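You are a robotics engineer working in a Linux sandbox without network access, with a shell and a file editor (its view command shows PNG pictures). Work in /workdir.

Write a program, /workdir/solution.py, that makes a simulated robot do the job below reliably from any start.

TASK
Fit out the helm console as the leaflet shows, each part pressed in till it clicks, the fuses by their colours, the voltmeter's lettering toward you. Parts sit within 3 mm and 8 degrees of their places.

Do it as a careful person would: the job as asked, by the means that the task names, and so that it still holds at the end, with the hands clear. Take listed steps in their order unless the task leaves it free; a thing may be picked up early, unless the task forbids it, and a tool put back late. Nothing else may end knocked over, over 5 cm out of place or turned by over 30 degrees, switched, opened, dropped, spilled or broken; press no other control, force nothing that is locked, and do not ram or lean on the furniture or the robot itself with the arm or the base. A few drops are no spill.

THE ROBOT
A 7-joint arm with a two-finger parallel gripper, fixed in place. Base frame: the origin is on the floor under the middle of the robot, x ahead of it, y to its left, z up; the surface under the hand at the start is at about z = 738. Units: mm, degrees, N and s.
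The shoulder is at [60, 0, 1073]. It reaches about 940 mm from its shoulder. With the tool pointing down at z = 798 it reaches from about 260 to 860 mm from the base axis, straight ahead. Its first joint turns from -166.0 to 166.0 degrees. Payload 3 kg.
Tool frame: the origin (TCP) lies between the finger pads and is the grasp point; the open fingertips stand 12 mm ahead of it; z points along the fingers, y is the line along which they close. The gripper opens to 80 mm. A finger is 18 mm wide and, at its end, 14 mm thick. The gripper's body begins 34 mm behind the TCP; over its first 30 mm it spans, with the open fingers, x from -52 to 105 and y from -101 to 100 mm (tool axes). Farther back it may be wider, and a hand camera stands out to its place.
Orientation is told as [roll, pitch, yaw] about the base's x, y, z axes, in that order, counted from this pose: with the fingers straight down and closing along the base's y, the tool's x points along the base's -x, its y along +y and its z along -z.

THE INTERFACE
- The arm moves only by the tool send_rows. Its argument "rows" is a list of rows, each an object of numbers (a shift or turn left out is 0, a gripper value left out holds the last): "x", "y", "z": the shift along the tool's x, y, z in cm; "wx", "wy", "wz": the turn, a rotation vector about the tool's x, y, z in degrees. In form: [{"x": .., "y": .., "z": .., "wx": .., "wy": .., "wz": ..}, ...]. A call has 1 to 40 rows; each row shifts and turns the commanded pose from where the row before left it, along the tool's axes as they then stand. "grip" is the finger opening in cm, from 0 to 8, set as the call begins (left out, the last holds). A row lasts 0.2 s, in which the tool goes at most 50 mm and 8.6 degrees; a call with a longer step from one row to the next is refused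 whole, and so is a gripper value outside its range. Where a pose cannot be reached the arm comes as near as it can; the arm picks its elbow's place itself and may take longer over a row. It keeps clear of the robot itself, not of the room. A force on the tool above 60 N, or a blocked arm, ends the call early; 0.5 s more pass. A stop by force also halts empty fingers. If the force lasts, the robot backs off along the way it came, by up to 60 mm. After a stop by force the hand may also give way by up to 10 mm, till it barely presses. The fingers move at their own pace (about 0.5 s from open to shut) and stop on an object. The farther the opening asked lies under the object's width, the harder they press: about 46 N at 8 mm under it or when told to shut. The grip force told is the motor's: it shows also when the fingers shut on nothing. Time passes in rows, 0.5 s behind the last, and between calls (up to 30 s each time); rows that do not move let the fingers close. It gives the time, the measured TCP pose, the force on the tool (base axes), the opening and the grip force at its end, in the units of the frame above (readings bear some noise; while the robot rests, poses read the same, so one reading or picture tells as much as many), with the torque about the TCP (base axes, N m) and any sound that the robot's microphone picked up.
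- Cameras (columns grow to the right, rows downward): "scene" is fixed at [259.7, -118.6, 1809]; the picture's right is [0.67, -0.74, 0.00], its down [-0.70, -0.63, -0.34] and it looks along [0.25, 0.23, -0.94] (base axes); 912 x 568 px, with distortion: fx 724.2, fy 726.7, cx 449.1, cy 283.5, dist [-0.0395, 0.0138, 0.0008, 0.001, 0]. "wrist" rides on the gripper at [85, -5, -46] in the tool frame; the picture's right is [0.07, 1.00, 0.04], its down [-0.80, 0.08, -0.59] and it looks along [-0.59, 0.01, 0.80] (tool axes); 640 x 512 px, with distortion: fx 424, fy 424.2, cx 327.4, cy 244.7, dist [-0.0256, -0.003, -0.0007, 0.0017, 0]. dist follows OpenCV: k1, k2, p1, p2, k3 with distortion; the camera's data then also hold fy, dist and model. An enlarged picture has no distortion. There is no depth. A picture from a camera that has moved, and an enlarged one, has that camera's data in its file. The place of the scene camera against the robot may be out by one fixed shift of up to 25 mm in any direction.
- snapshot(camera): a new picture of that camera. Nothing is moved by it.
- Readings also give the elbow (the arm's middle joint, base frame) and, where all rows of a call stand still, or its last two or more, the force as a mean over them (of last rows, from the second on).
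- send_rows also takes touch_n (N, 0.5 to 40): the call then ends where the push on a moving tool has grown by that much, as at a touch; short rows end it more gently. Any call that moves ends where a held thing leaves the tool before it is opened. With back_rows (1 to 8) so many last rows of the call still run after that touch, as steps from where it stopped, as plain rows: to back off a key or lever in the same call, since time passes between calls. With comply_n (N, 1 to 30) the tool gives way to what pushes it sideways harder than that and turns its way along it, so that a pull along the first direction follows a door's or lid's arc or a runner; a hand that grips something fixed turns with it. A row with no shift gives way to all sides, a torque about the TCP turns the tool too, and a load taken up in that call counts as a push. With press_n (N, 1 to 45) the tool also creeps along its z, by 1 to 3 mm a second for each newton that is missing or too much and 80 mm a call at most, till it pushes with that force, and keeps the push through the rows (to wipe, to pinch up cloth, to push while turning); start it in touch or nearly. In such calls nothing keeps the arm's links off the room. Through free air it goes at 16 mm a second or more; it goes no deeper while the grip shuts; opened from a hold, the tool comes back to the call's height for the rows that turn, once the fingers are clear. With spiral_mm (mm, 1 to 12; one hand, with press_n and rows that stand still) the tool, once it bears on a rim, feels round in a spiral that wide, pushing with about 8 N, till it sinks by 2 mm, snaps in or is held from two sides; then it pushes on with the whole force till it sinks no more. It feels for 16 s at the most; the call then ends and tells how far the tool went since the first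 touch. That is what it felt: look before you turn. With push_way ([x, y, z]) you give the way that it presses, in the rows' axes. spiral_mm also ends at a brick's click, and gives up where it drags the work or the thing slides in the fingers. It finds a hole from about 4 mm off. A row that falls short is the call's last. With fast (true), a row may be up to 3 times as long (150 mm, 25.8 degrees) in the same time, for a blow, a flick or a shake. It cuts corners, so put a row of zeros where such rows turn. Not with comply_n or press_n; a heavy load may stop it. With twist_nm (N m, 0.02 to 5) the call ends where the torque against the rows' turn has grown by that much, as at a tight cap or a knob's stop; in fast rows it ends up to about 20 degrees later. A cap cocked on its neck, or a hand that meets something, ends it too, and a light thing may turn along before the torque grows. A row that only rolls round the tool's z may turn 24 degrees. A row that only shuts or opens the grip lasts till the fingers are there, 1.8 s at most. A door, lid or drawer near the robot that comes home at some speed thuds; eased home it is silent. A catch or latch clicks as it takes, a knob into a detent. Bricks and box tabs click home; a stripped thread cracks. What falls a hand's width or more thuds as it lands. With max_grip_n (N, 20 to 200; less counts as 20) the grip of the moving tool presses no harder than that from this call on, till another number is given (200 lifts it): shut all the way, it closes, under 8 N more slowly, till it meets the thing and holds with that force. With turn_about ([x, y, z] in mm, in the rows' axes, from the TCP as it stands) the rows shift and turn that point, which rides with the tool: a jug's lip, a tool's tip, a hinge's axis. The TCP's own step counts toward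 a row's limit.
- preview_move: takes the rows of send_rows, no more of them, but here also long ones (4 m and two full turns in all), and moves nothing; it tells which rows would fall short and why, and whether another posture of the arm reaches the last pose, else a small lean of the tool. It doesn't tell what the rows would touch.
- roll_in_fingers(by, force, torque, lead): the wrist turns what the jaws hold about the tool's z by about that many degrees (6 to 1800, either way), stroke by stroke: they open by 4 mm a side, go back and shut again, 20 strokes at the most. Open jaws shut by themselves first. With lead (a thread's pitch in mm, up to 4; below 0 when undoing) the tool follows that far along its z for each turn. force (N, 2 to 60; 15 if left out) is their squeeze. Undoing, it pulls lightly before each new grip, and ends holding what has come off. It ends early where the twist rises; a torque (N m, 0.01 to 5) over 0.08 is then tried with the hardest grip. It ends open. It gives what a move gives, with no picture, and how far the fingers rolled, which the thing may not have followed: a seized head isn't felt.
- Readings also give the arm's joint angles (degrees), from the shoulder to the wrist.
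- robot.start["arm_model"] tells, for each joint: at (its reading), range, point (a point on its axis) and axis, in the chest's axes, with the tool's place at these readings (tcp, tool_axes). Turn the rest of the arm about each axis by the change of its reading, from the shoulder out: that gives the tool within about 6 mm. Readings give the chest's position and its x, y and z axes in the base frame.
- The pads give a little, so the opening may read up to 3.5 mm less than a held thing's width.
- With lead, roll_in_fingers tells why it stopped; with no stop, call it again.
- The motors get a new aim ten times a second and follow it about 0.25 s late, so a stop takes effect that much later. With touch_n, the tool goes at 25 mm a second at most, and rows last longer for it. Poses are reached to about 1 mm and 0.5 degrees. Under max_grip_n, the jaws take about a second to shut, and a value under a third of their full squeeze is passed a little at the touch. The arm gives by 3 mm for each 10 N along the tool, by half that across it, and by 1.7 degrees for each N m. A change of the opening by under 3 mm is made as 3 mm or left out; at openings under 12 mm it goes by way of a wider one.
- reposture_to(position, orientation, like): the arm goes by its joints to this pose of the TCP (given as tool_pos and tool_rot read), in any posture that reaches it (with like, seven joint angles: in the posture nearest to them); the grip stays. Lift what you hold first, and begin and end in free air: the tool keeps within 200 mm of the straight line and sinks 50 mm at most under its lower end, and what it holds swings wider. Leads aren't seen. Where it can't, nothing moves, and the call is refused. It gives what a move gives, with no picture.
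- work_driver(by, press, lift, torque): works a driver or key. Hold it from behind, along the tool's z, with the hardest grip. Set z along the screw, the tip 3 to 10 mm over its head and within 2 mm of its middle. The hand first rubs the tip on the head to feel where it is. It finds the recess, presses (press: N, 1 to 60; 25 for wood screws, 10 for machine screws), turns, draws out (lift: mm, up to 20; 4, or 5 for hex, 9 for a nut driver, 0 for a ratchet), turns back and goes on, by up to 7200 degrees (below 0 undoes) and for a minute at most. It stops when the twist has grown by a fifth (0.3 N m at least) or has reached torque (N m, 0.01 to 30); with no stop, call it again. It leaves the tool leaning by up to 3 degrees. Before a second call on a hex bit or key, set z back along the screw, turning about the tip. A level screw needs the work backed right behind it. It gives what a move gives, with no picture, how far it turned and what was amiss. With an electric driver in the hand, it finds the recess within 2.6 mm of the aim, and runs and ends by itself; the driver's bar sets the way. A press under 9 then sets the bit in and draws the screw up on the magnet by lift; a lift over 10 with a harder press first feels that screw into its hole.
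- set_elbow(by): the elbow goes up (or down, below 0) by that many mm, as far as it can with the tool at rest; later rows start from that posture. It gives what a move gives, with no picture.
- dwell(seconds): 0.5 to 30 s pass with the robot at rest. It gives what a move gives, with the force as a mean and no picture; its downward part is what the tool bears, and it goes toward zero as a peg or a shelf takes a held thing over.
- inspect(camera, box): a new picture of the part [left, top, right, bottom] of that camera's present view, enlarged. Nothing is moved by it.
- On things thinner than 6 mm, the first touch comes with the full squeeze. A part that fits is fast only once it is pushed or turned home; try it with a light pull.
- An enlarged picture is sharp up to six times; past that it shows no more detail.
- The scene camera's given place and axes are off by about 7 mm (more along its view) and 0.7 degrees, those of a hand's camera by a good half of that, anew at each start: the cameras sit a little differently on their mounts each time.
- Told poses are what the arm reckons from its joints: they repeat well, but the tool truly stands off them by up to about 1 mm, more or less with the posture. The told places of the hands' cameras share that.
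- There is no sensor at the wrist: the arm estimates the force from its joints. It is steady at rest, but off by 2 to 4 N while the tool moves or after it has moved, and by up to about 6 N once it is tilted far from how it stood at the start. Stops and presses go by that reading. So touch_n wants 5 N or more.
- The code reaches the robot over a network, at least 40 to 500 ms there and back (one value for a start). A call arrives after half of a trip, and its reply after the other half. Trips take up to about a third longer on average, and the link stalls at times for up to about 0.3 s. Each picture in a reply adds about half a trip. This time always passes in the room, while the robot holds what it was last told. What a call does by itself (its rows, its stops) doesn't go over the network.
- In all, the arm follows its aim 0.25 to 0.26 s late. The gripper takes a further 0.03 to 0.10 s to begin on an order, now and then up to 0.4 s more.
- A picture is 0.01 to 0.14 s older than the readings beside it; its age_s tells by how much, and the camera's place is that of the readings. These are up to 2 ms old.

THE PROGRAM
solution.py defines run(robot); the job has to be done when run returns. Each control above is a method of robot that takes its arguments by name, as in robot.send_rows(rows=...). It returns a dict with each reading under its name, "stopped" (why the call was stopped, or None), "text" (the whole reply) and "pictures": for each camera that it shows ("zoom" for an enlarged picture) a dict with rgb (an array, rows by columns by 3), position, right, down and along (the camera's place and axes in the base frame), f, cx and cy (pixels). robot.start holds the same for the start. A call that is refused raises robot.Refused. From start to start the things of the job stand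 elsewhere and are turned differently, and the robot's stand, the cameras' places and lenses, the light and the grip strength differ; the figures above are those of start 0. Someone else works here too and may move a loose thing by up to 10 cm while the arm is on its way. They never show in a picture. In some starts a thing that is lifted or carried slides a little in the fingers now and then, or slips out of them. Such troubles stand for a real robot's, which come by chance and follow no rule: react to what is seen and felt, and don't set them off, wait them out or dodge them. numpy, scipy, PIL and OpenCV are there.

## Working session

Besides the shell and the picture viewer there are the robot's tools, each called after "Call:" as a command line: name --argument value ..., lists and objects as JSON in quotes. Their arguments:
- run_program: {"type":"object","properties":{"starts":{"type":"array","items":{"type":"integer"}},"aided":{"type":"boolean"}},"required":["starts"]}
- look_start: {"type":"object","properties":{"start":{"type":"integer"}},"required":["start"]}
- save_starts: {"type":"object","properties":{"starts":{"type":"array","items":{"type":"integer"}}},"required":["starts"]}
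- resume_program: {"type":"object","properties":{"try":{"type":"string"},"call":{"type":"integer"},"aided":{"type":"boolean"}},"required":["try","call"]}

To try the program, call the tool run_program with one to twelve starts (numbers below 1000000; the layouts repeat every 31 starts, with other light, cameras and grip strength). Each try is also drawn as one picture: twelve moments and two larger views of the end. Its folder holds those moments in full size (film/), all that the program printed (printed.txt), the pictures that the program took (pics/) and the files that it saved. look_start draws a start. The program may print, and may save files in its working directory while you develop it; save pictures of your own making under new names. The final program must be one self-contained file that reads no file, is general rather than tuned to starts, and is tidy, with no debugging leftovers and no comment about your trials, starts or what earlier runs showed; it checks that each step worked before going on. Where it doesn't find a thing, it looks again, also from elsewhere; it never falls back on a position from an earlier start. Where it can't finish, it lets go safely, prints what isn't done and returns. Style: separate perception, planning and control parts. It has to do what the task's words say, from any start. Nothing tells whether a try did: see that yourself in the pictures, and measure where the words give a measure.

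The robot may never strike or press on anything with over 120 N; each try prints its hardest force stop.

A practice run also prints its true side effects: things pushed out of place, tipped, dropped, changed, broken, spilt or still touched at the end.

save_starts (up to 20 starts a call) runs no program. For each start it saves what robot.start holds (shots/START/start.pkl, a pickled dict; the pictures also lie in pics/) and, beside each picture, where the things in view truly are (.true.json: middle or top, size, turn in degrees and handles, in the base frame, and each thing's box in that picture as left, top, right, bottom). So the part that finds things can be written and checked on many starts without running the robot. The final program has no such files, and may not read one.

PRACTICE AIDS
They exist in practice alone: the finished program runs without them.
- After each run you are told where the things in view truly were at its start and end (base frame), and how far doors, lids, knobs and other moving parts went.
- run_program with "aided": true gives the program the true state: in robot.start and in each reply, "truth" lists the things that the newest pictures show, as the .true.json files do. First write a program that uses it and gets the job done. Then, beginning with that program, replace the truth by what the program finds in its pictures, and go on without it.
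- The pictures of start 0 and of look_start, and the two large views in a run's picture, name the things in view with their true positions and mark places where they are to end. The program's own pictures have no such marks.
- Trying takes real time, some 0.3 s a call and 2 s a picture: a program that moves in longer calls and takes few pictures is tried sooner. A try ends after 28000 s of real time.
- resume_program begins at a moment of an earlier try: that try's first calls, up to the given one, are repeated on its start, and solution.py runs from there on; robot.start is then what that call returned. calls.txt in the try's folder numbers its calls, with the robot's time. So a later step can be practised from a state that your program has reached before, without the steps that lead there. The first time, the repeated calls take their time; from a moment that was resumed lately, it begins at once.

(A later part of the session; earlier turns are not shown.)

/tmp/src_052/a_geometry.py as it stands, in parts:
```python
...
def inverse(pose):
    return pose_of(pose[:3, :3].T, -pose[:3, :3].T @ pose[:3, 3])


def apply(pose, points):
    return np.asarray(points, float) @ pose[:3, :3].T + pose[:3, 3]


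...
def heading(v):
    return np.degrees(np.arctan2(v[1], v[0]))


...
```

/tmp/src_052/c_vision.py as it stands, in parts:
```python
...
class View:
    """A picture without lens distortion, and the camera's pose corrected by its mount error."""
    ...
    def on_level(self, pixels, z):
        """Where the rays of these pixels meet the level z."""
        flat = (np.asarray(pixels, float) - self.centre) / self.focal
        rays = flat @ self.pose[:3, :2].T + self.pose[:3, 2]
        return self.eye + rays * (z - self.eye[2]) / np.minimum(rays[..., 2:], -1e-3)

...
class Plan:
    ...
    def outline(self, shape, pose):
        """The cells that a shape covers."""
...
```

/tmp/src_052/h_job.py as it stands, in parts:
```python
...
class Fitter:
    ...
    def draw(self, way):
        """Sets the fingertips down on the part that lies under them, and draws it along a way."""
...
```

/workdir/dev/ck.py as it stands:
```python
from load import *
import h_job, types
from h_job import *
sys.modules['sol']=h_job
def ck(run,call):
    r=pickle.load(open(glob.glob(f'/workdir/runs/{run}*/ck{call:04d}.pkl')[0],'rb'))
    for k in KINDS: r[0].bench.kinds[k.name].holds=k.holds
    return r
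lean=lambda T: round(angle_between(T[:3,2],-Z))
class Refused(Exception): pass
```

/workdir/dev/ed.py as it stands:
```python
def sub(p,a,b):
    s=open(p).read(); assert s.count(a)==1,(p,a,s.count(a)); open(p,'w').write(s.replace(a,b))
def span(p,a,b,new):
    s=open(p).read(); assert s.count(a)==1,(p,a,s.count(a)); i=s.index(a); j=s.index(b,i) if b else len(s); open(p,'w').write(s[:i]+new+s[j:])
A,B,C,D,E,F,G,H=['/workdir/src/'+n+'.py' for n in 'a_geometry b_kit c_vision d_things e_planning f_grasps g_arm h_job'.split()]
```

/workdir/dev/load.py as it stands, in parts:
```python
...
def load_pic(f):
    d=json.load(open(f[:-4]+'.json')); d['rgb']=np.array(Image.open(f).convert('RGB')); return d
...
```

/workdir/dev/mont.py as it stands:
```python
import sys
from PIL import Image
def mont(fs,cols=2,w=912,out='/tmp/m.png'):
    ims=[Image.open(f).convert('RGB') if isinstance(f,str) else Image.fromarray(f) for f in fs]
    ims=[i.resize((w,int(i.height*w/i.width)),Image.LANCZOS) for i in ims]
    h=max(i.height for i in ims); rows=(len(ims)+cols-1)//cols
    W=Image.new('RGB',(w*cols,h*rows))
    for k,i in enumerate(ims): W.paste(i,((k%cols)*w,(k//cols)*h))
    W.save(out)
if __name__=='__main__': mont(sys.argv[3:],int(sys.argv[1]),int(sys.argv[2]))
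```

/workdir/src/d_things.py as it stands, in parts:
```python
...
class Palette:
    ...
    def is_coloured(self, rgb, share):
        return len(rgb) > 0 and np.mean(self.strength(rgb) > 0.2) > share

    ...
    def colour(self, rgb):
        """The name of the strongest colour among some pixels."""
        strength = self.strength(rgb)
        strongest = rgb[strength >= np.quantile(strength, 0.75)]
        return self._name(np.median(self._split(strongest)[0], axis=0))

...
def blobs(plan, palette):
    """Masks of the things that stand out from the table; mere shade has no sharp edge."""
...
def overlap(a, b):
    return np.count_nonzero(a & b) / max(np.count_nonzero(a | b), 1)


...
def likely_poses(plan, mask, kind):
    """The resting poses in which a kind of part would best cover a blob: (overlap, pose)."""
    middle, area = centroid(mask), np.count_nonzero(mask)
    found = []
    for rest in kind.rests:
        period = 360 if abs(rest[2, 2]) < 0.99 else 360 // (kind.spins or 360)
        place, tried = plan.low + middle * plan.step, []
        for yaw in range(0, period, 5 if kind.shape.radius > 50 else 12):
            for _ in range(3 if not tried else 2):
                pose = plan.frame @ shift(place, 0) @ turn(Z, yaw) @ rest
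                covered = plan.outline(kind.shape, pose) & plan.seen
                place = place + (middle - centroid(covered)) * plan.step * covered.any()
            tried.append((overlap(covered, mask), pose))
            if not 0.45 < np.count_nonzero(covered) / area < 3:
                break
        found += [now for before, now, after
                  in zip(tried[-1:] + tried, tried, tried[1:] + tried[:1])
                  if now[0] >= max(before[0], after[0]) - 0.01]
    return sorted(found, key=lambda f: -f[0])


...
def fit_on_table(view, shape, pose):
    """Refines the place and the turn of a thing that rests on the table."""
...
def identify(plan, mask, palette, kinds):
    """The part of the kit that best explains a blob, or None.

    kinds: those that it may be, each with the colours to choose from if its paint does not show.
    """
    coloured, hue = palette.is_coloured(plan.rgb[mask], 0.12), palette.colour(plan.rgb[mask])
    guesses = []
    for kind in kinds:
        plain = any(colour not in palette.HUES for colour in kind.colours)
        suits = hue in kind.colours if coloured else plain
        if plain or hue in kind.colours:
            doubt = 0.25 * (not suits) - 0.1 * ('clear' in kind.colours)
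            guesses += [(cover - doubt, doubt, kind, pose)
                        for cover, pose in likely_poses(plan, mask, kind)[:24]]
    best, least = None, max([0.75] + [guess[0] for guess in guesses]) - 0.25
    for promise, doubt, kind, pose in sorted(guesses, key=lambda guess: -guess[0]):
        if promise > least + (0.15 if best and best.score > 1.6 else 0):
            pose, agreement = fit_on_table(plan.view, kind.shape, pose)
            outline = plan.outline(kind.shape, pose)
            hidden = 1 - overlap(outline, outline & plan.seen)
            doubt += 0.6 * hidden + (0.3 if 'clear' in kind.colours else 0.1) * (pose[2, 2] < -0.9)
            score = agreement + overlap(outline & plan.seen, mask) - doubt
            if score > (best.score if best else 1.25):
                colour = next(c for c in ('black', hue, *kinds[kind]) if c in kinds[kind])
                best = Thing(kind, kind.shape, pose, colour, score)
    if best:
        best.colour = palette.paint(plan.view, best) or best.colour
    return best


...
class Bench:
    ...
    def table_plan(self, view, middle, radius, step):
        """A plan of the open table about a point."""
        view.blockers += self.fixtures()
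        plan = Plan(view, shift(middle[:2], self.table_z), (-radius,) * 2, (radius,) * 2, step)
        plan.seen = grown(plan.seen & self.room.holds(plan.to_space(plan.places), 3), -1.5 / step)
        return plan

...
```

```bash
cd /workdir/dev; cat > t70.py <<'EOF'
from ck import *
import d_things
job,=ck('066_start297',435)
b=job.bench
R='/workdir/runs/066_start297/pics/'
ims=[]
for name in ['047','505','555','650']:
    v=View(load_pic(R+name+'_zoom.png'),job.arm.mount)
    middle=v.on_level(v.size/2,b.table_z)
    print(name,apply(inverse(b.console),middle), v.size, v.centre)
    radius=85
    plan=b.table_plan(v,middle,radius,max(.5,radius/90))
    inner = np.linalg.norm(plan.places, axis=2) < radius - 14
    mask = max(blobs(plan, b.palette), key=lambda m: np.sum(m & inner), default=None)
    print(' coloured',b.palette.is_coloured(plan.rgb[mask],0.12),b.palette.colour(plan.rgb[mask]))
    im=v.rgb.copy()
    for kn,col in (('cover',(0,255,0)),('fuse card',(255,0,0))):
        kind=b.kinds[kn]; res=[]
        for cov,pose in likely_poses(plan,mask,kind)[:8]:
            p,a=fit_on_table(v,kind.shape,pose)
            o=plan.outline(kind.shape,p)
            print('  ',kn,round(cov,2),'agree',round(a,2),'ov',round(overlap(o&plan.seen,mask),2),'hid',round(1-overlap(o,o&plan.seen),2),p[2,:3],apply(inverse(b.console),p[:3,3]),round(heading(p[:3,0])))
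            res.append((a+overlap(o&plan.seen,mask),p))
        if res: draw(im,v,kind.shape,max(res,key=lambda r:r[0])[1],col)
    Image.fromarray(im).save(f'/tmp/z{name}.png')
    pm=plan.rgb.astype(np.uint8).copy(); pm[~plan.seen]//=3
    cs,_=cv2.findContours(mask.astype(np.uint8),cv2.RETR_LIST,cv2.CHAIN_APPROX_NONE); cv2.drawContours(pm,cs,-1,(255,0,255),1)
    Image.fromarray(pm[::-1]).resize((600,600)).save(f'/tmp/p{name}.png')
    ims+=[f'/tmp/z{name}.png',f'/tmp/p{name}.png']
import os; os.system('python3 mont.py 4 480 '+' '.join(ims))
EOF
python3 t70.py
```

```text
047 [167.27 167.38 -38.77] [640 512] [ 87.3 675.1]
 coloured False red
   cover 0.8 agree 0.18 ov 0.79 hid 0.12 [-0.  0.  1.] [166.33 153.07 -38.77] 160
   cover 0.8 agree 0.18 ov 0.79 hid 0.12 [ 0.  0. -1.] [167.09 153.92 -11.75] -20
   cover 0.51 agree 0.15 ov 0.53 hid 0.24 [-0. -1.  0.] [176.51 144.22 -22.01] -1
   cover 0.25 agree 0.1 ov 0.26 hid 0.36 [ 0. -0.  1.] [141.   182.3  -38.78] 88
   cover 0.24 agree 0.1 ov 0.25 hid 0.35 [-0.  0.  1.] [147.   178.44 -38.77] 86
   cover 0.23 agree 0.22 ov 0.24 hid 0.58 [ 0. -0. -1.] [155.33 207.3  -11.76] -122
   cover 0.23 agree 0.09 ov 0.23 hid 0.38 [ 0.  0. -1.] [145.3  182.1  -11.76] -99
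   cover 0.22 agree 0.31 ov 0.24 hid 0.54 [ 0.  0. -1.] [150.02 205.34 -11.76] -119
   fuse card 0.8 agree 0.18 ov 0.81 hid 0.18 [0. 0. 1.] [154.82 153.76 -38.77] 157
   fuse card 0.8 agree 0.17 ov 0.81 hid 0.19 [ 0.  0. -1.] [154.78 153.95 -27.15] -22
   fuse card 0.44 agree 0.16 ov 0.42 hid 0.34 [-0. -1. -0.] [177.13 150.11 -17.46] 2
   fuse card 0.28 agree 0.11 ov 0.3 hid 0.27 [ 0. -0.  1.] [129.66 185.37 -38.78] 98
   fuse card 0.28 agree 0.09 ov 0.31 hid 0.27 [-0.  0. -1.] [129.58 185.24 -27.16] -81
   fuse card 0.28 agree 0.12 ov 0.3 hid 0.33 [-0.  0.  1.] [127.21 191.52 -38.78] 95
   fuse card 0.28 agree 0.1 ov 0.3 hid 0.33 [ 0.  0. -1.] [127.49 191.57 -27.16] -85
   fuse card 0.27 agree 0.1 ov 0.29 hid 0.36 [-0.  0.  1.] [132.12 193.63 -38.78] 90
505 [175.19 158.36 -38.77] [640 512] [339.7 254. ]
 coloured False red
   cover 0.48 agree 0.13 ov 0.5 hid 0.26 [ 0. -0.  1.] [169.73 153.23 -38.77] 0
   cover 0.48 agree 0.13 ov 0.51 hid 0.26 [ 0. -0. -1.] [169.89 153.05 -11.75] 179
   cover 0.45 agree 0.15 ov 0.5 hid 0.25 [-0. -1. -0.] [179.81 141.75 -22.01] -2
   fuse card 0.86 agree 0.24 ov 0.87 hid 0.06 [0. 0. 1.] [179.01 156.94 -38.77] 153
   fuse card 0.86 agree 0.23 ov 0.87 hid 0.06 [ 0.  0. -1.] [179.   157.05 -27.15] -27
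   fuse card 0.85 agree 0.53 ov 0.84 hid 0.02 [-0.  0.  1.] [166.33 151.76 -38.77] 151
   fuse card 0.85 agree 0.53 ov 0.86 hid 0.04 [ 0.  0. -1.] [179.31 155.94 -27.15] -29
   fuse card 0.32 agree 0.1 ov 0.33 hid 0.27 [-0. -1.  0.] [195.36 165.56 -17.46] -1
   fuse card 0.31 agree 0.1 ov 0.32 hid 0.28 [0. 0. 1.] [138.66 186.89 -38.78] 92
   fuse card 0.31 agree 0.08 ov 0.3 hid 0.25 [-0. -0. -1.] [152.68 175.89 -27.15] -88
   fuse card 0.31 agree 0.11 ov 0.31 hid 0.33 [-0. -0.  1.] [136.28 194.06 -38.78] 88
555 [164.11 160.04 -38.77] [640 512] [248.4 246.5]
 coloured False red
   cover 0.54 agree 0.11 ov 0.51 hid 0.28 [ 0. -0.  1.] [177.34 162.55 -38.77] 3
   cover 0.54 agree 0.13 ov 0.47 hid 0.33 [ 0. -0. -1.] [186.05 175.74 -11.75] -178
   cover 0.52 agree 0.12 ov 0.52 hid 0.26 [-0. -1.  0.] [186.99 150.62 -22.01] 0
   fuse card 0.85 agree 0.36 ov 0.86 hid 0.03 [ 0. -0.  1.] [175.23 155.06 -38.77] 151
   fuse card 0.85 agree 0.37 ov 0.85 hid 0.02 [ 0. -0. -1.] [159.76 150.01 -27.15] -29
   fuse card 0.43 agree 0.13 ov 0.4 hid 0.27 [ 0. -1. -0.] [182.64 153.7  -17.46] 3
   fuse card 0.3 agree 0.06 ov 0.29 hid 0.23 [-0.  0.  1.] [147.27 171.9  -38.77] 94
   fuse card 0.3 agree 0.09 ov 0.31 hid 0.24 [ 0.  0. -1.] [142.34 175.87 -27.15] -84
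   fuse card 0.29 agree 0.08 ov 0.3 hid 0.34 [-0. -0.  1.] [133.86 190.92 -38.78] 89
   fuse card 0.29 agree 0.09 ov 0.3 hid 0.33 [ 0.  0. -1.] [132.86 190.21 -27.16] -91
   fuse card 0.28 agree 0.11 ov 0.29 hid 0.37 [0. 0. 1.] [134.67 196.02 -38.78] 80
650 [164.49 159.41 -38.77] [640 512] [247.5 250.5]
 coloured False red
   cover 0.54 agree 0.12 ov 0.49 hid 0.29 [0. 0. 1.] [178.44 164.15 -38.77] 4
   cover 0.54 agree 0.11 ov 0.5 hid 0.28 [ 0. -0. -1.] [177.07 162.15 -11.75] -177
   cover 0.52 agree 0.13 ov 0.53 hid 0.22 [-0. -1.  0.] [178.58 141.69 -22.01] 0
   fuse card 0.85 agree 0.35 ov 0.85 hid 0.02 [-0. -0.  1.] [159.71 149.83 -38.77] 151
   fuse card 0.85 agree 0.35 ov 0.85 hid 0.02 [ 0. -0. -1.] [159.68 149.83 -27.14] -29
   fuse card 0.44 agree 0.13 ov 0.42 hid 0.27 [ 0. -1.  0.] [180.9  150.98 -17.46] 1
   fuse card 0.3 agree 0.07 ov 0.3 hid 0.24 [-0. -0.  1.] [147.19 173.5  -38.77] 94
   fuse card 0.3 agree 0.08 ov 0.31 hid 0.26 [-0.  0. -1.] [138.21 180.68 -27.15] -86
   fuse card 0.29 agree 0.06 ov 0.29 hid 0.28 [-0. -0.  1.] [145.9  177.83 -38.77] 88
   fuse card 0.29 agree 0.06 ov 0.29 hid 0.27 [ 0. -0. -1.] [145.87 176.55 -27.15] -90
   fuse card 0.28 agree 0.1 ov 0.29 hid 0.35 [-0. -0.  1.] [132.74 194.27 -38.78] 82
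```

View /tmp/m.png

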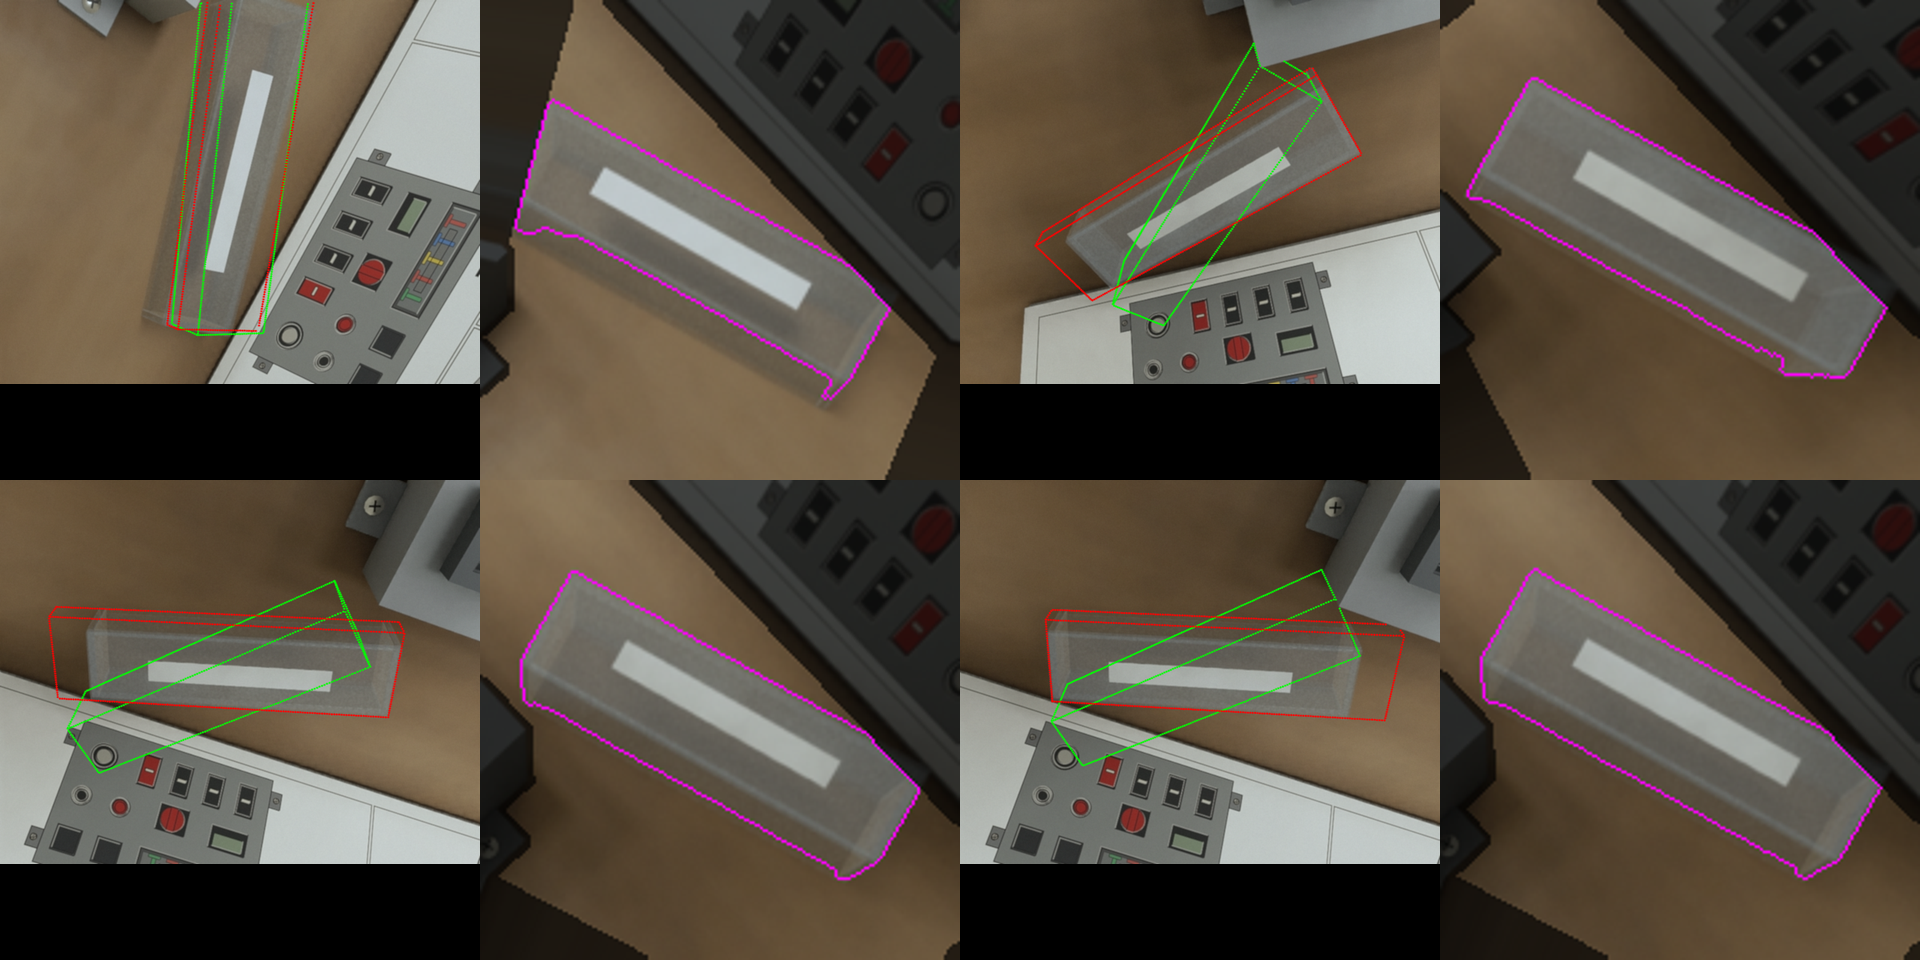

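```bash
cd /workdir/dev; python3 - <<'EOF'
from ed import *
sub(D,"""                covered = plan.outline(kind.shape, pose) & plan.seen
                place = place""","""                outline = plan.outline(kind.shape, pose)
                covered = outline & plan.seen
                place = place""")
sub(D,"""            if not 0.45 < np.count_nonzero(covered) / area < 3:
""","""            if np.count_nonzero(outline) < 0.45 * area or np.count_nonzero(covered) > 3 * area:
""")
EOF
sed -i 's/\[:8\]/[:4]/' t70.py; python3 t70.py
```

```text
047 [167.27 167.38 -38.77] [640 512] [ 87.3 675.1]
 coloured False red
   cover 0.83 agree 0.18 ov 0.82 hid 0.11 [-0. -1. -0.] [161.43 163.16 -22.02] 158
   cover 0.83 agree 0.16 ov 0.8 hid 0.11 [ 0. -1.  0.] [174.4  138.36 -22.01] -21
   cover 0.8 agree 0.18 ov 0.79 hid 0.12 [-0.  0.  1.] [166.33 153.07 -38.77] 160
   cover 0.8 agree 0.18 ov 0.79 hid 0.12 [ 0.  0. -1.] [167.09 153.92 -11.75] -20
   fuse card 0.8 agree 0.18 ov 0.81 hid 0.18 [0. 0. 1.] [154.82 153.76 -38.77] 157
   fuse card 0.8 agree 0.17 ov 0.81 hid 0.19 [ 0.  0. -1.] [154.78 153.95 -27.15] -22
   fuse card 0.44 agree 0.16 ov 0.42 hid 0.34 [-0. -1. -0.] [177.13 150.11 -17.46] 2
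   fuse card 0.28 agree 0.11 ov 0.3 hid 0.27 [ 0. -0.  1.] [129.66 185.37 -38.78] 98
505 [175.19 158.36 -38.77] [640 512] [339.7 254. ]
 coloured False red
   cover 0.94 agree 0.42 ov 0.86 hid 0.02 [-0. -1.  0.] [174.27 131.98 -22.01] -29
   cover 0.94 agree 0.31 ov 0.91 hid 0.03 [ 0. -1.  0.] [168.49 160.44 -22.02] 150
   cover 0.93 agree 0.75 ov 0.94 hid 0.03 [0. 0. 1.] [169.07 148.02 -38.76] 151
   cover 0.93 agree 0.71 ov 0.94 hid 0.02 [-0. -0. -1.] [169.08 147.93 -11.75] -29
   fuse card 0.86 agree 0.24 ov 0.87 hid 0.06 [0. 0. 1.] [179.01 156.94 -38.77] 153
   fuse card 0.86 agree 0.23 ov 0.87 hid 0.06 [ 0.  0. -1.] [179.   157.05 -27.15] -27
   fuse card 0.85 agree 0.53 ov 0.84 hid 0.02 [-0.  0.  1.] [166.33 151.76 -38.77] 151
   fuse card 0.85 agree 0.53 ov 0.86 hid 0.04 [ 0.  0. -1.] [179.31 155.94 -27.15] -29
555 [164.11 160.04 -38.77] [640 512] [248.4 246.5]
 coloured False red
   cover 0.95 agree 0.43 ov 0.95 hid 0.02 [ 0. -1. -0.] [171.48 133.69 -22.01] -29
   cover 0.95 agree 0.39 ov 0.95 hid 0.02 [-0. -1. -0.] [163.22 159.27 -22.02] 151
   cover 0.93 agree 0.64 ov 0.94 hid 0.02 [ 0. -0. -1.] [168.93 147.76 -11.75] -29
   cover 0.93 agree 0.64 ov 0.94 hid 0.02 [0. 0. 1.] [168.89 147.95 -38.77] 151
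   fuse card 0.85 agree 0.36 ov 0.86 hid 0.03 [ 0. -0.  1.] [175.23 155.06 -38.77] 151
   fuse card 0.85 agree 0.37 ov 0.85 hid 0.02 [ 0. -0. -1.] [159.76 150.01 -27.15] -29
   fuse card 0.43 agree 0.13 ov 0.4 hid 0.27 [ 0. -1. -0.] [182.64 153.7  -17.46] 3
   fuse card 0.3 agree 0.06 ov 0.29 hid 0.23 [-0.  0.  1.] [147.27 171.9  -38.77] 94
650 [164.49 159.41 -38.77] [640 512] [247.5 250.5]
 coloured False red
   cover 0.95 agree 0.44 ov 0.95 hid 0.02 [ 0. -1. -0.] [171.48 133.44 -22.01] -29
   cover 0.95 agree 0.42 ov 0.95 hid 0.01 [-0. -1. -0.] [163.23 159.03 -22.02] 151
   cover 0.93 agree 0.64 ov 0.94 hid 0.02 [ 0. -0. -1.] [168.92 147.56 -11.75] -29
   cover 0.93 agree 0.65 ov 0.94 hid 0.02 [0. 0. 1.] [168.87 147.73 -38.77] 151
   fuse card 0.85 agree 0.35 ov 0.85 hid 0.02 [-0. -0.  1.] [159.71 149.83 -38.77] 151
   fuse card 0.85 agree 0.35 ov 0.85 hid 0.02 [ 0. -0. -1.] [159.68 149.83 -27.14] -29
   fuse card 0.44 agree 0.13 ov 0.42 hid 0.27 [ 0. -1.  0.] [180.9  150.98 -17.46] 1
   fuse card 0.3 agree 0.07 ov 0.3 hid 0.24 [-0. -0.  1.] [147.19 173.5  -38.77] 94
```

View /tmp/m.png

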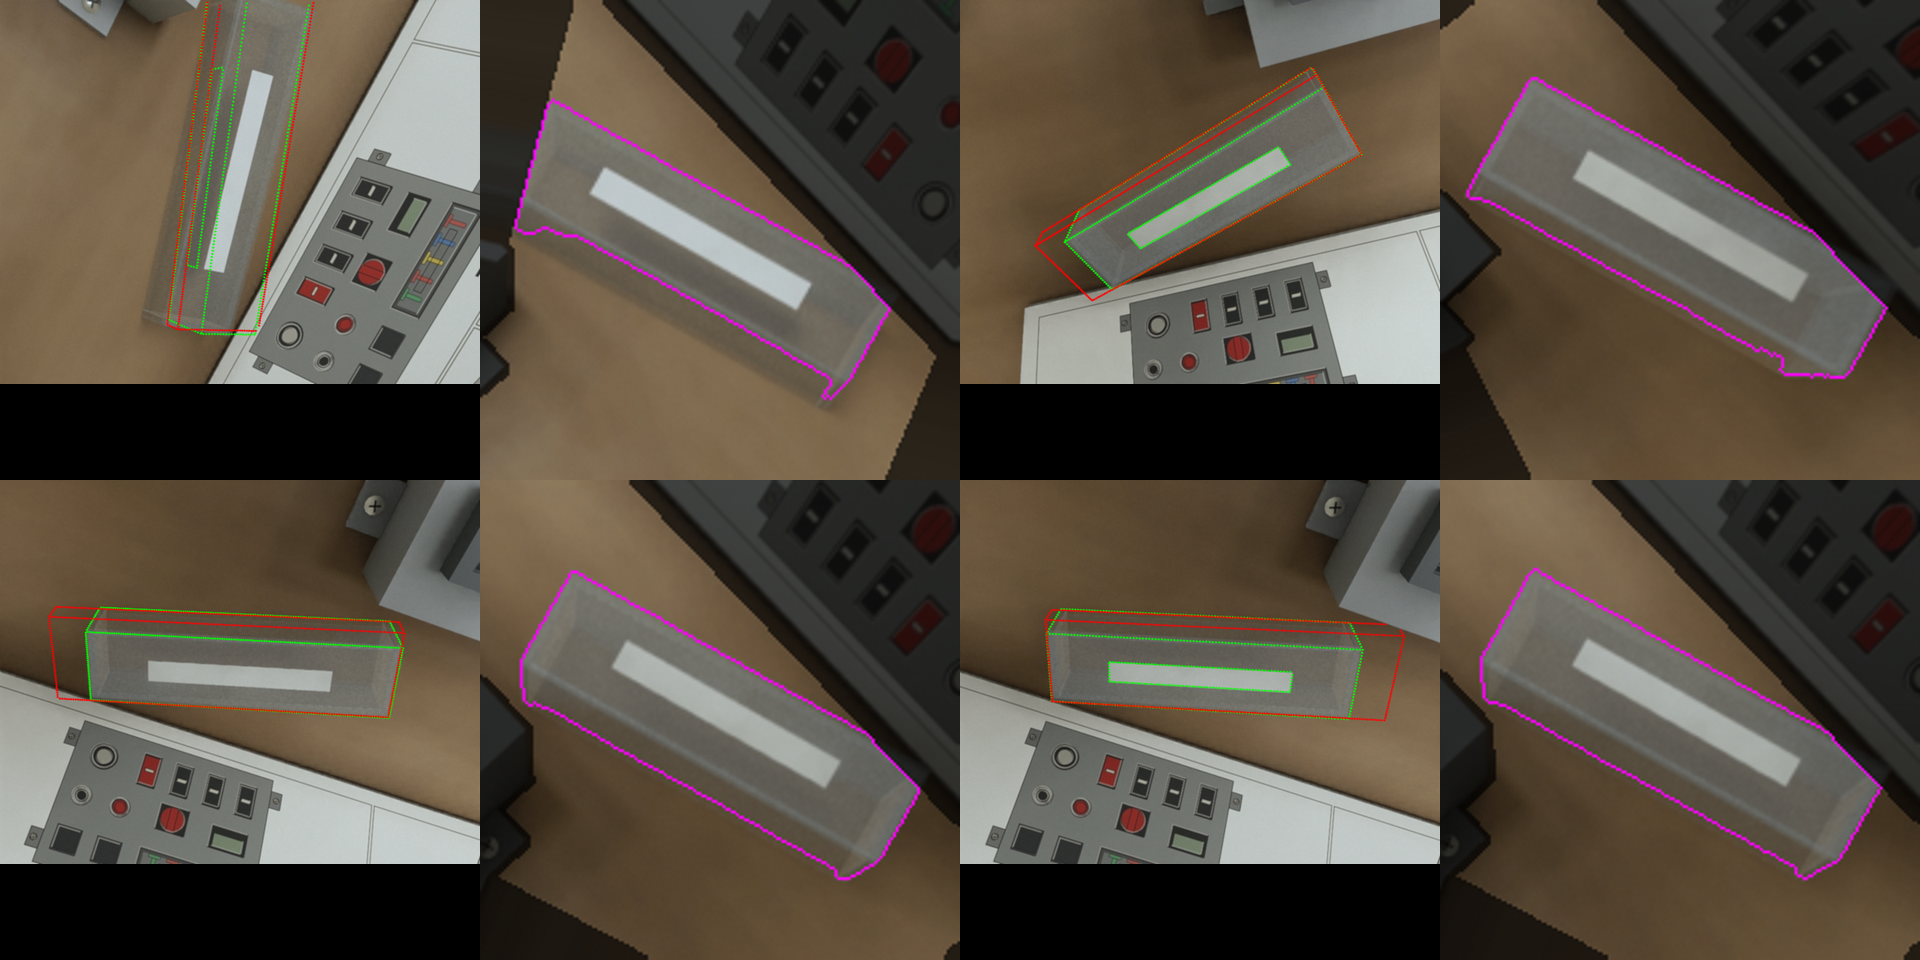

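```bash
cd /workdir; W=150 dev/lg 066_start297 508 522; W=150 dev/lg 066_start297 600 620; cat dev/trace.py | head -150; python3 dev/mont.py 2 700 runs/066_start297/dbg_0512_stray.jpg runs/066_start297/dbg_0604_stray.jpg; ls runs/*/dbg*stray*
```

```text
[508] SCAN [378. -160. -38.7] (280, (60, 0))
[509] repo [730. 69.3 938.4] F [-1. 1.1 1.2] gap 0.0 
[511] repo [605.2 387.1 1095.8] F [0.3 0.9 2.] gap 0.0 
[512] STRAY (([-41.6, 62.1, 13.5]), ([99., 21., 54.]))
[512] PLUCK (33, np.float64(24.0), np.float64(6.7), np.float64(0.0)) 3.8
[512] BEGIN pluck
[513] send {'grip': 4.5} [605.5 386.7 1095.8] F [0.2 1. 1.9] gap 44.8 
[514] repo [582.9 468.4 888.7] F [1.1 0. 0.6] gap 44.8 
[515] send {'touch_n': 8} [582.6 468.8 853.9] F [-0.2 0.1 0.6] gap 44.8 
[516] send {'touch_n': 6} [582.4 468.6 815.1] F [0.7 -0.3 0.8] gap 44.8 
[517] send {'grip': 0.0} [581.5 467.7 814.8] F [-3. -3.4 1.3] gap 17.4 
[518] send {'touch_n': 12} [581.5 467.7 814.9] F [-4. -3.7 0.4] gap 17.4 @ 4: touch 
[519] send {'grip': 4.5} [581.4 467.7 814.9] F [0.7 -0.4 0.4] gap 45.4 
[520] send [582.5 468.4 880.1] F [0.4 -0.8 -1.5] gap 45.4 
[520] SETBACK the stray part did not come
[520] SCAN [-41.6 62.1 13.5] ()
[521] repo [593.2 487.2 961.4] F [-0.2 -0.3 0.9] gap 45.4 
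[522] SCAN [-524. -118. -38.7] (400, (-60, 60))
[600] SCAN [378. -160. -38.7] (280, (60, 0))
[601] repo [730. 68.9 938.6] F [-1.6 1.1 1.2] gap 45.4 
[603] repo [604.7 387.3 1095.6] F [0.5 0.8 0.3] gap 45.4 
[604] STRAY (([-50.7, -3.5, 13.5]), ([175. , 153.2, 54.]))
[604] PLUCK None 2.2
[604] SEAT clear cover False
[605] repo [575.3 452.1 1023.1] F [-1. 1.3 0.7] gap 45.4 
[606] cpu 169.491042194
import time as _time, pickle as _pickle
np.set_printoptions(suppress=True, precision=1, linewidth=170)
_LOG = open('log.txt', 'w')
_STATE = {'pic': 0, 'call': 0}
def log(*a):
    print(f"[{_STATE['call']}]", *a, file=_LOG, flush=True)
class _Robot:
    def __init__(self, robot):
        self._r, self.start, self.Refused = robot, robot.start, robot.Refused
    def __getattr__(self, name):
        def call(**k):
            r = getattr(self._r, name)(**k)
            _STATE['call'] += 1
            if 'tool_pos' in r:
                extra = {a: b for a, b in r.items() if a not in self.start and a != 'truth' and 'mean' not in a and 'joints allow' not in a and 'stopped in' not in a and 'so far' not in a}
                log('   ', name[:4], {a: round(b, 2) for a, b in k.items() if a in ('touch_n', 'press_n', 'spiral_mm', 'grip', 'comply_n')} or '', np.array(r['tool_pos']), 'F', np.array(r['force']), 'gap', r['finger_gap'], (r['stopped'] or '').split(';')[0].replace('the force on the tool changed by as much as was asked', 'touch'), extra or '')
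            if 'truth' in r: _STATE['truth'] = r['truth']; _pickle.dump((_STATE['call'], r['truth']), open('truth.pk', 'ab'))
            return r
        return call
def _wrap(owner, name, after=None, before=None):
    f = owner[name] if isinstance(owner, dict) else getattr(owner, name)
    def g(*a, **k):
        if before: before(*a, **k)
        t = _time.process_time()
        r = f(*a, **k)
        _STATE['dt'] = round(_time.process_time() - t, 1)
        if after: after(r, *a, **k)
        return r
    owner.__setitem__(name, g) if isinstance(owner, dict) else setattr(owner, name, g)
def _overlay(view, shape, poses, tag):
    im = view.rgb.copy()
    for pose, col in zip(poses, ((255, 0, 255), (0, 255, 0))):
        p = apply(pose, shape.edge_points(*shape.seen_edges(apply(inverse(pose), view.eye), 1500 if shape.radius > 100 else 400))[0])
        for u in view.project(p[view.shows(p)]): cv2.circle(im, (u * 8).round().astype(int), 9, col, -1, cv2.LINE_AA, 3)
    cv2.putText(im, f"{_STATE['call']} {tag}", (5, 28), 0, 1, (255, 255, 0), 2)
    cv2.imwrite(f"dbg_{_STATE['call']:04d}_{tag.split()[0]}.jpg", im[..., ::-1])
def _lean(T): return round(angle_between(T[:3, 2], -Z))
def _plan(r, p):
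    log('PLAN', p.seat, apply(inverse(p.bench.console), p.thing.middle), 'up', p.thing.pose[2, :3], r and (('drag', _lean(r.tool), r.way, r.rakes) if isinstance(r, Drag) else (r.to_seat, 'w', round(r.grasp.width), 'lean', _lean(r.tool), _lean(r.place.pose @ r.grasp.tool), 'cost', np.array([r.grasp.cost, r.pick.cost, r.place.cost, r.cost]), 'proud', round(float(r.place.proud), 1))), _STATE['dt'], 's')
_wrap(PartPlanner, 'plan', _plan)
def _inhand(r, view, shape, pose, tool, downs):
    usual = len(downs)
    _pickle.dump((_STATE['call'], _STATE['job'].arm.held.kind.name, pose, tool, _STATE['job'].arm.gap, usual, r), open('inhand.pk', 'ab'))
    log('INHAND', difference(np.eye(4), inverse(tool) @ r[0] @ inverse(pose) @ tool), 'origin', r[0][:3, 3] - pose[:3, 3], round(r[1], 2)); _overlay(view, shape, (pose, r[0]), 'hand %.2f' % r[1])
_wrap(globals(), 'fit_in_hand', _inhand)
_wrap(Fitter, 'sight_console', lambda r, f: log('CONSOLE', apply(r, f.arm.pose[:3, 3]) - f.arm.pose[:3, 3]))
_wrap(Bench, 'confirm', lambda r, b, t, e: log('CONFIRM', t.kind.name, r, difference(_STATE['p'], t.pose)), lambda b, t, e: _STATE.update(p=t.pose))
_wrap(Bench, 'add', lambda r, b, t: log('ADD', t.colour, t.kind and t.kind.name, apply(inverse(b.console), t.middle), round(t.score, 2), t.shape.high * 2 if not t.kind else t.pose[2, :3]))
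for _n in ('take', 'set_down', 'insert', 'press', 'drag', 'pluck'):
    _wrap(Fitter, _n, lambda r, *a, n=_n: log('END', n, r), lambda *a, n=_n: log('BEGIN', n))
_wrap(Fitter, 'line_up', lambda r, f, p, g: log('HOME', r[1][:3, 3], p.seat, 'lean', _lean(r[1]), 'proud', round(float(r[0].proud), 1), 'entry', round(p.kind.entry, 1)))
_wrap(PartPlanner, 'to_press', lambda r, p, *j: r and log('HOME', r.pose[:3, 3], p.seat, 'press'))
_wrap(Fitter, 'tap', lambda r, f, h, p: log('TAP', f.arm.held.kind.name, h[:3, 3], 'below rim %.1f' % (f.arm.held.kind.entry - r)))
_wrap(globals(), 'calibrate', lambda r, v, *a: log('CALIB', len(v), r[0][:3, 3], round(r[1], 4), difference(np.eye(4), r[2]).round(2).tolist(), round(r[3], 2)))
def _stray(r, b, view, seat):
    log('STRAY', r and (apply(inverse(b.console), r.middle), r.shape.high * 2))
    if r: _overlay(view, r.shape, (r.pose,), 'stray')
_wrap(Bench, 'stray', _stray)
_wrap(PartPlanner, 'off_console', lambda r, p: log('PLUCK', r and (round(r.grasp.width), r.grasp.tool[2, 3] - 12, round(r.grasp.cost, 1), round(r.pick.cost, 1)), _STATE['dt']))
_wrap(Job, 'fill', lambda r, j, s: log('SEAT', s, s.done))
_wrap(Scout, 'scan', None, lambda s, p, *a: log('SCAN', apply(inverse(s.bench.console), p), a))
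_wrap(Setback, '__init__', lambda r, s, *a: log('SETBACK', *a))
import sys as _sys, types as _types
_home = Job.__module__
_sol = _sys.modules['sol'] = _types.ModuleType('sol')
for _k, _v in list(globals().items()):
    if isinstance(_v, type) and _v.__module__ == _home:
        _v.__module__ = 'sol'; setattr(_sol, _k, _v)
def checkpoint(job, *extra):
    robot, job.arm.robot, lens = job.arm.robot, None, job.arm.lens
    lens.rgb = lens.smooth = None
    fv = job.bench.first_view; keep, fv.smooth = fv.smooth, None
    _pickle.dump((job, *extra), open(f"ck{_STATE['call']:04d}.pkl", 'wb'))
    fv.smooth = keep
    job.arm.robot = robot
_wrap(Job, 'attempt', None, lambda job, *a: (_STATE.update(job=job), checkpoint(job)))
def restore(robot, path):
    job, *extra = _pickle.load(open(path, 'rb'))
    _STATE.update(call=int(path[-8:-4]), job=job)
    job.arm.robot = _Robot(robot); job.mishaps = (Setback, robot.Refused)
    fv = job.bench.first_view; fv.smooth = cv2.GaussianBlur(fv.rgb.astype(np.float32), (0, 0), 0.9)
    if 'tool_pos' in robot.start: job.arm._read(robot.start)
    if not hasattr(job.arm, 'aim'): job.arm.aim = job.arm.pose
    return job, *extra
_run = run
def run(robot):
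    _run(_Robot(robot))
    log('cpu', _time.process_time())
runs/030_start175/dbg_0477_stray.jpg
runs/030_start175/dbg_0954_stray.jpg
runs/030_start175/dbg_1153_stray.jpg
runs/030_start181/dbg_0607_stray.jpg
runs/030_start181/dbg_0689_stray.jpg
runs/030_start181/dbg_0770_stray.jpg
runs/030_start181/dbg_1060_stray.jpg
runs/030_start182/dbg_0237_stray.jpg
runs/030_start182/dbg_0859_stray.jpg
runs/030_start182/dbg_0997_stray.jpg
runs/030_start182/dbg_1507_stray.jpg
runs/030_start183/dbg_0447_stray.jpg
runs/030_start183/dbg_0658_stray.jpg
runs/030_start183/dbg_0734_stray.jpg
runs/030_start183/dbg_0811_stray.jpg
runs/030_start183/dbg_1035_stray.jpg
runs/030_start183/dbg_1118_stray.jpg
runs/030_start183/dbg_1200_stray.jpg
runs/030_start183/dbg_1284_stray.jpg
runs/030_start183/dbg_1366_stray.jpg
runs/030_start183/dbg_1448_stray.jpg
runs/030_start183/dbg_1532_stray.jpg
runs/030_start183/dbg_1616_stray.jpg
runs/030_start183/dbg_1790_stray.jpg
runs/030_start183/dbg_1929_stray.jpg
runs/030_start183/dbg_2123_stray.jpg
runs/030_start183/dbg_2203_stray.jpg
runs/030_start184/dbg_0168_stray.jpg
runs/030_start184/dbg_0366_stray.jpg
runs/030_start184/dbg_0951_stray.jpg
runs/030_start184/dbg_1089_stray.jpg
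runs/030_start184/dbg_1320_stray.jpg
runs/030_start184/dbg_1463_stray.jpg
runs/030_start184/dbg_1697_stray.jpg
runs/030_start184/dbg_1839_stray.jpg
runs/030_start185/dbg_0156_stray.jpg
runs/030_start185/dbg_0619_stray.jpg
runs/030_start185/dbg_0695_stray.jpg
runs/030_start185/dbg_0771_stray.jpg
runs/030_start185/dbg_0846_stray.jpg
runs/030_start185/dbg_0921_stray.jpg
runs/030_start185/dbg_1088_stray.jpg
runs/030_start185/dbg_1167_stray.jpg
runs/030_start185/dbg_1246_stray.jpg
runs/030_start185/dbg_1324_stray.jpg
runs/030_start185/dbg_1402_stray.jpg
runs/030_start185/dbg_1479_stray.jpg
runs/030_start185/dbg_1558_stray.jpg
runs/030_start185/dbg_1637_stray.jpg
runs/030_start185/dbg_1716_stray.jpg
runs/030_start185/dbg_1795_stray.jpg
runs/030_start185/dbg_1874_stray.jpg
runs/030_start185/dbg_1953_stray.jpg
runs/030_start185/dbg_2032_stray.jpg
runs/030_start185/dbg_2111_stray.jpg
runs/030_start185/dbg_2247_stray.jpg
runs/030_start185/dbg_2334_stray.jpg
runs/030_start185/dbg_2580_stray.jpg
runs/030_start185/dbg_2846_stray.jpg
runs/030_start185/dbg_2987_stray.jpg
runs/031_start187/dbg_0459_stray.jpg
runs/031_start187/dbg_0547_stray.jpg
runs/031_start187/dbg_0636_stray.jpg
runs/031_start187/dbg_0724_stray.jpg
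runs/031_start187/dbg_0813_stray.jpg
runs/066_start297/dbg_0512_stray.jpg
runs/066_start297/dbg_0604_stray.jpg
```

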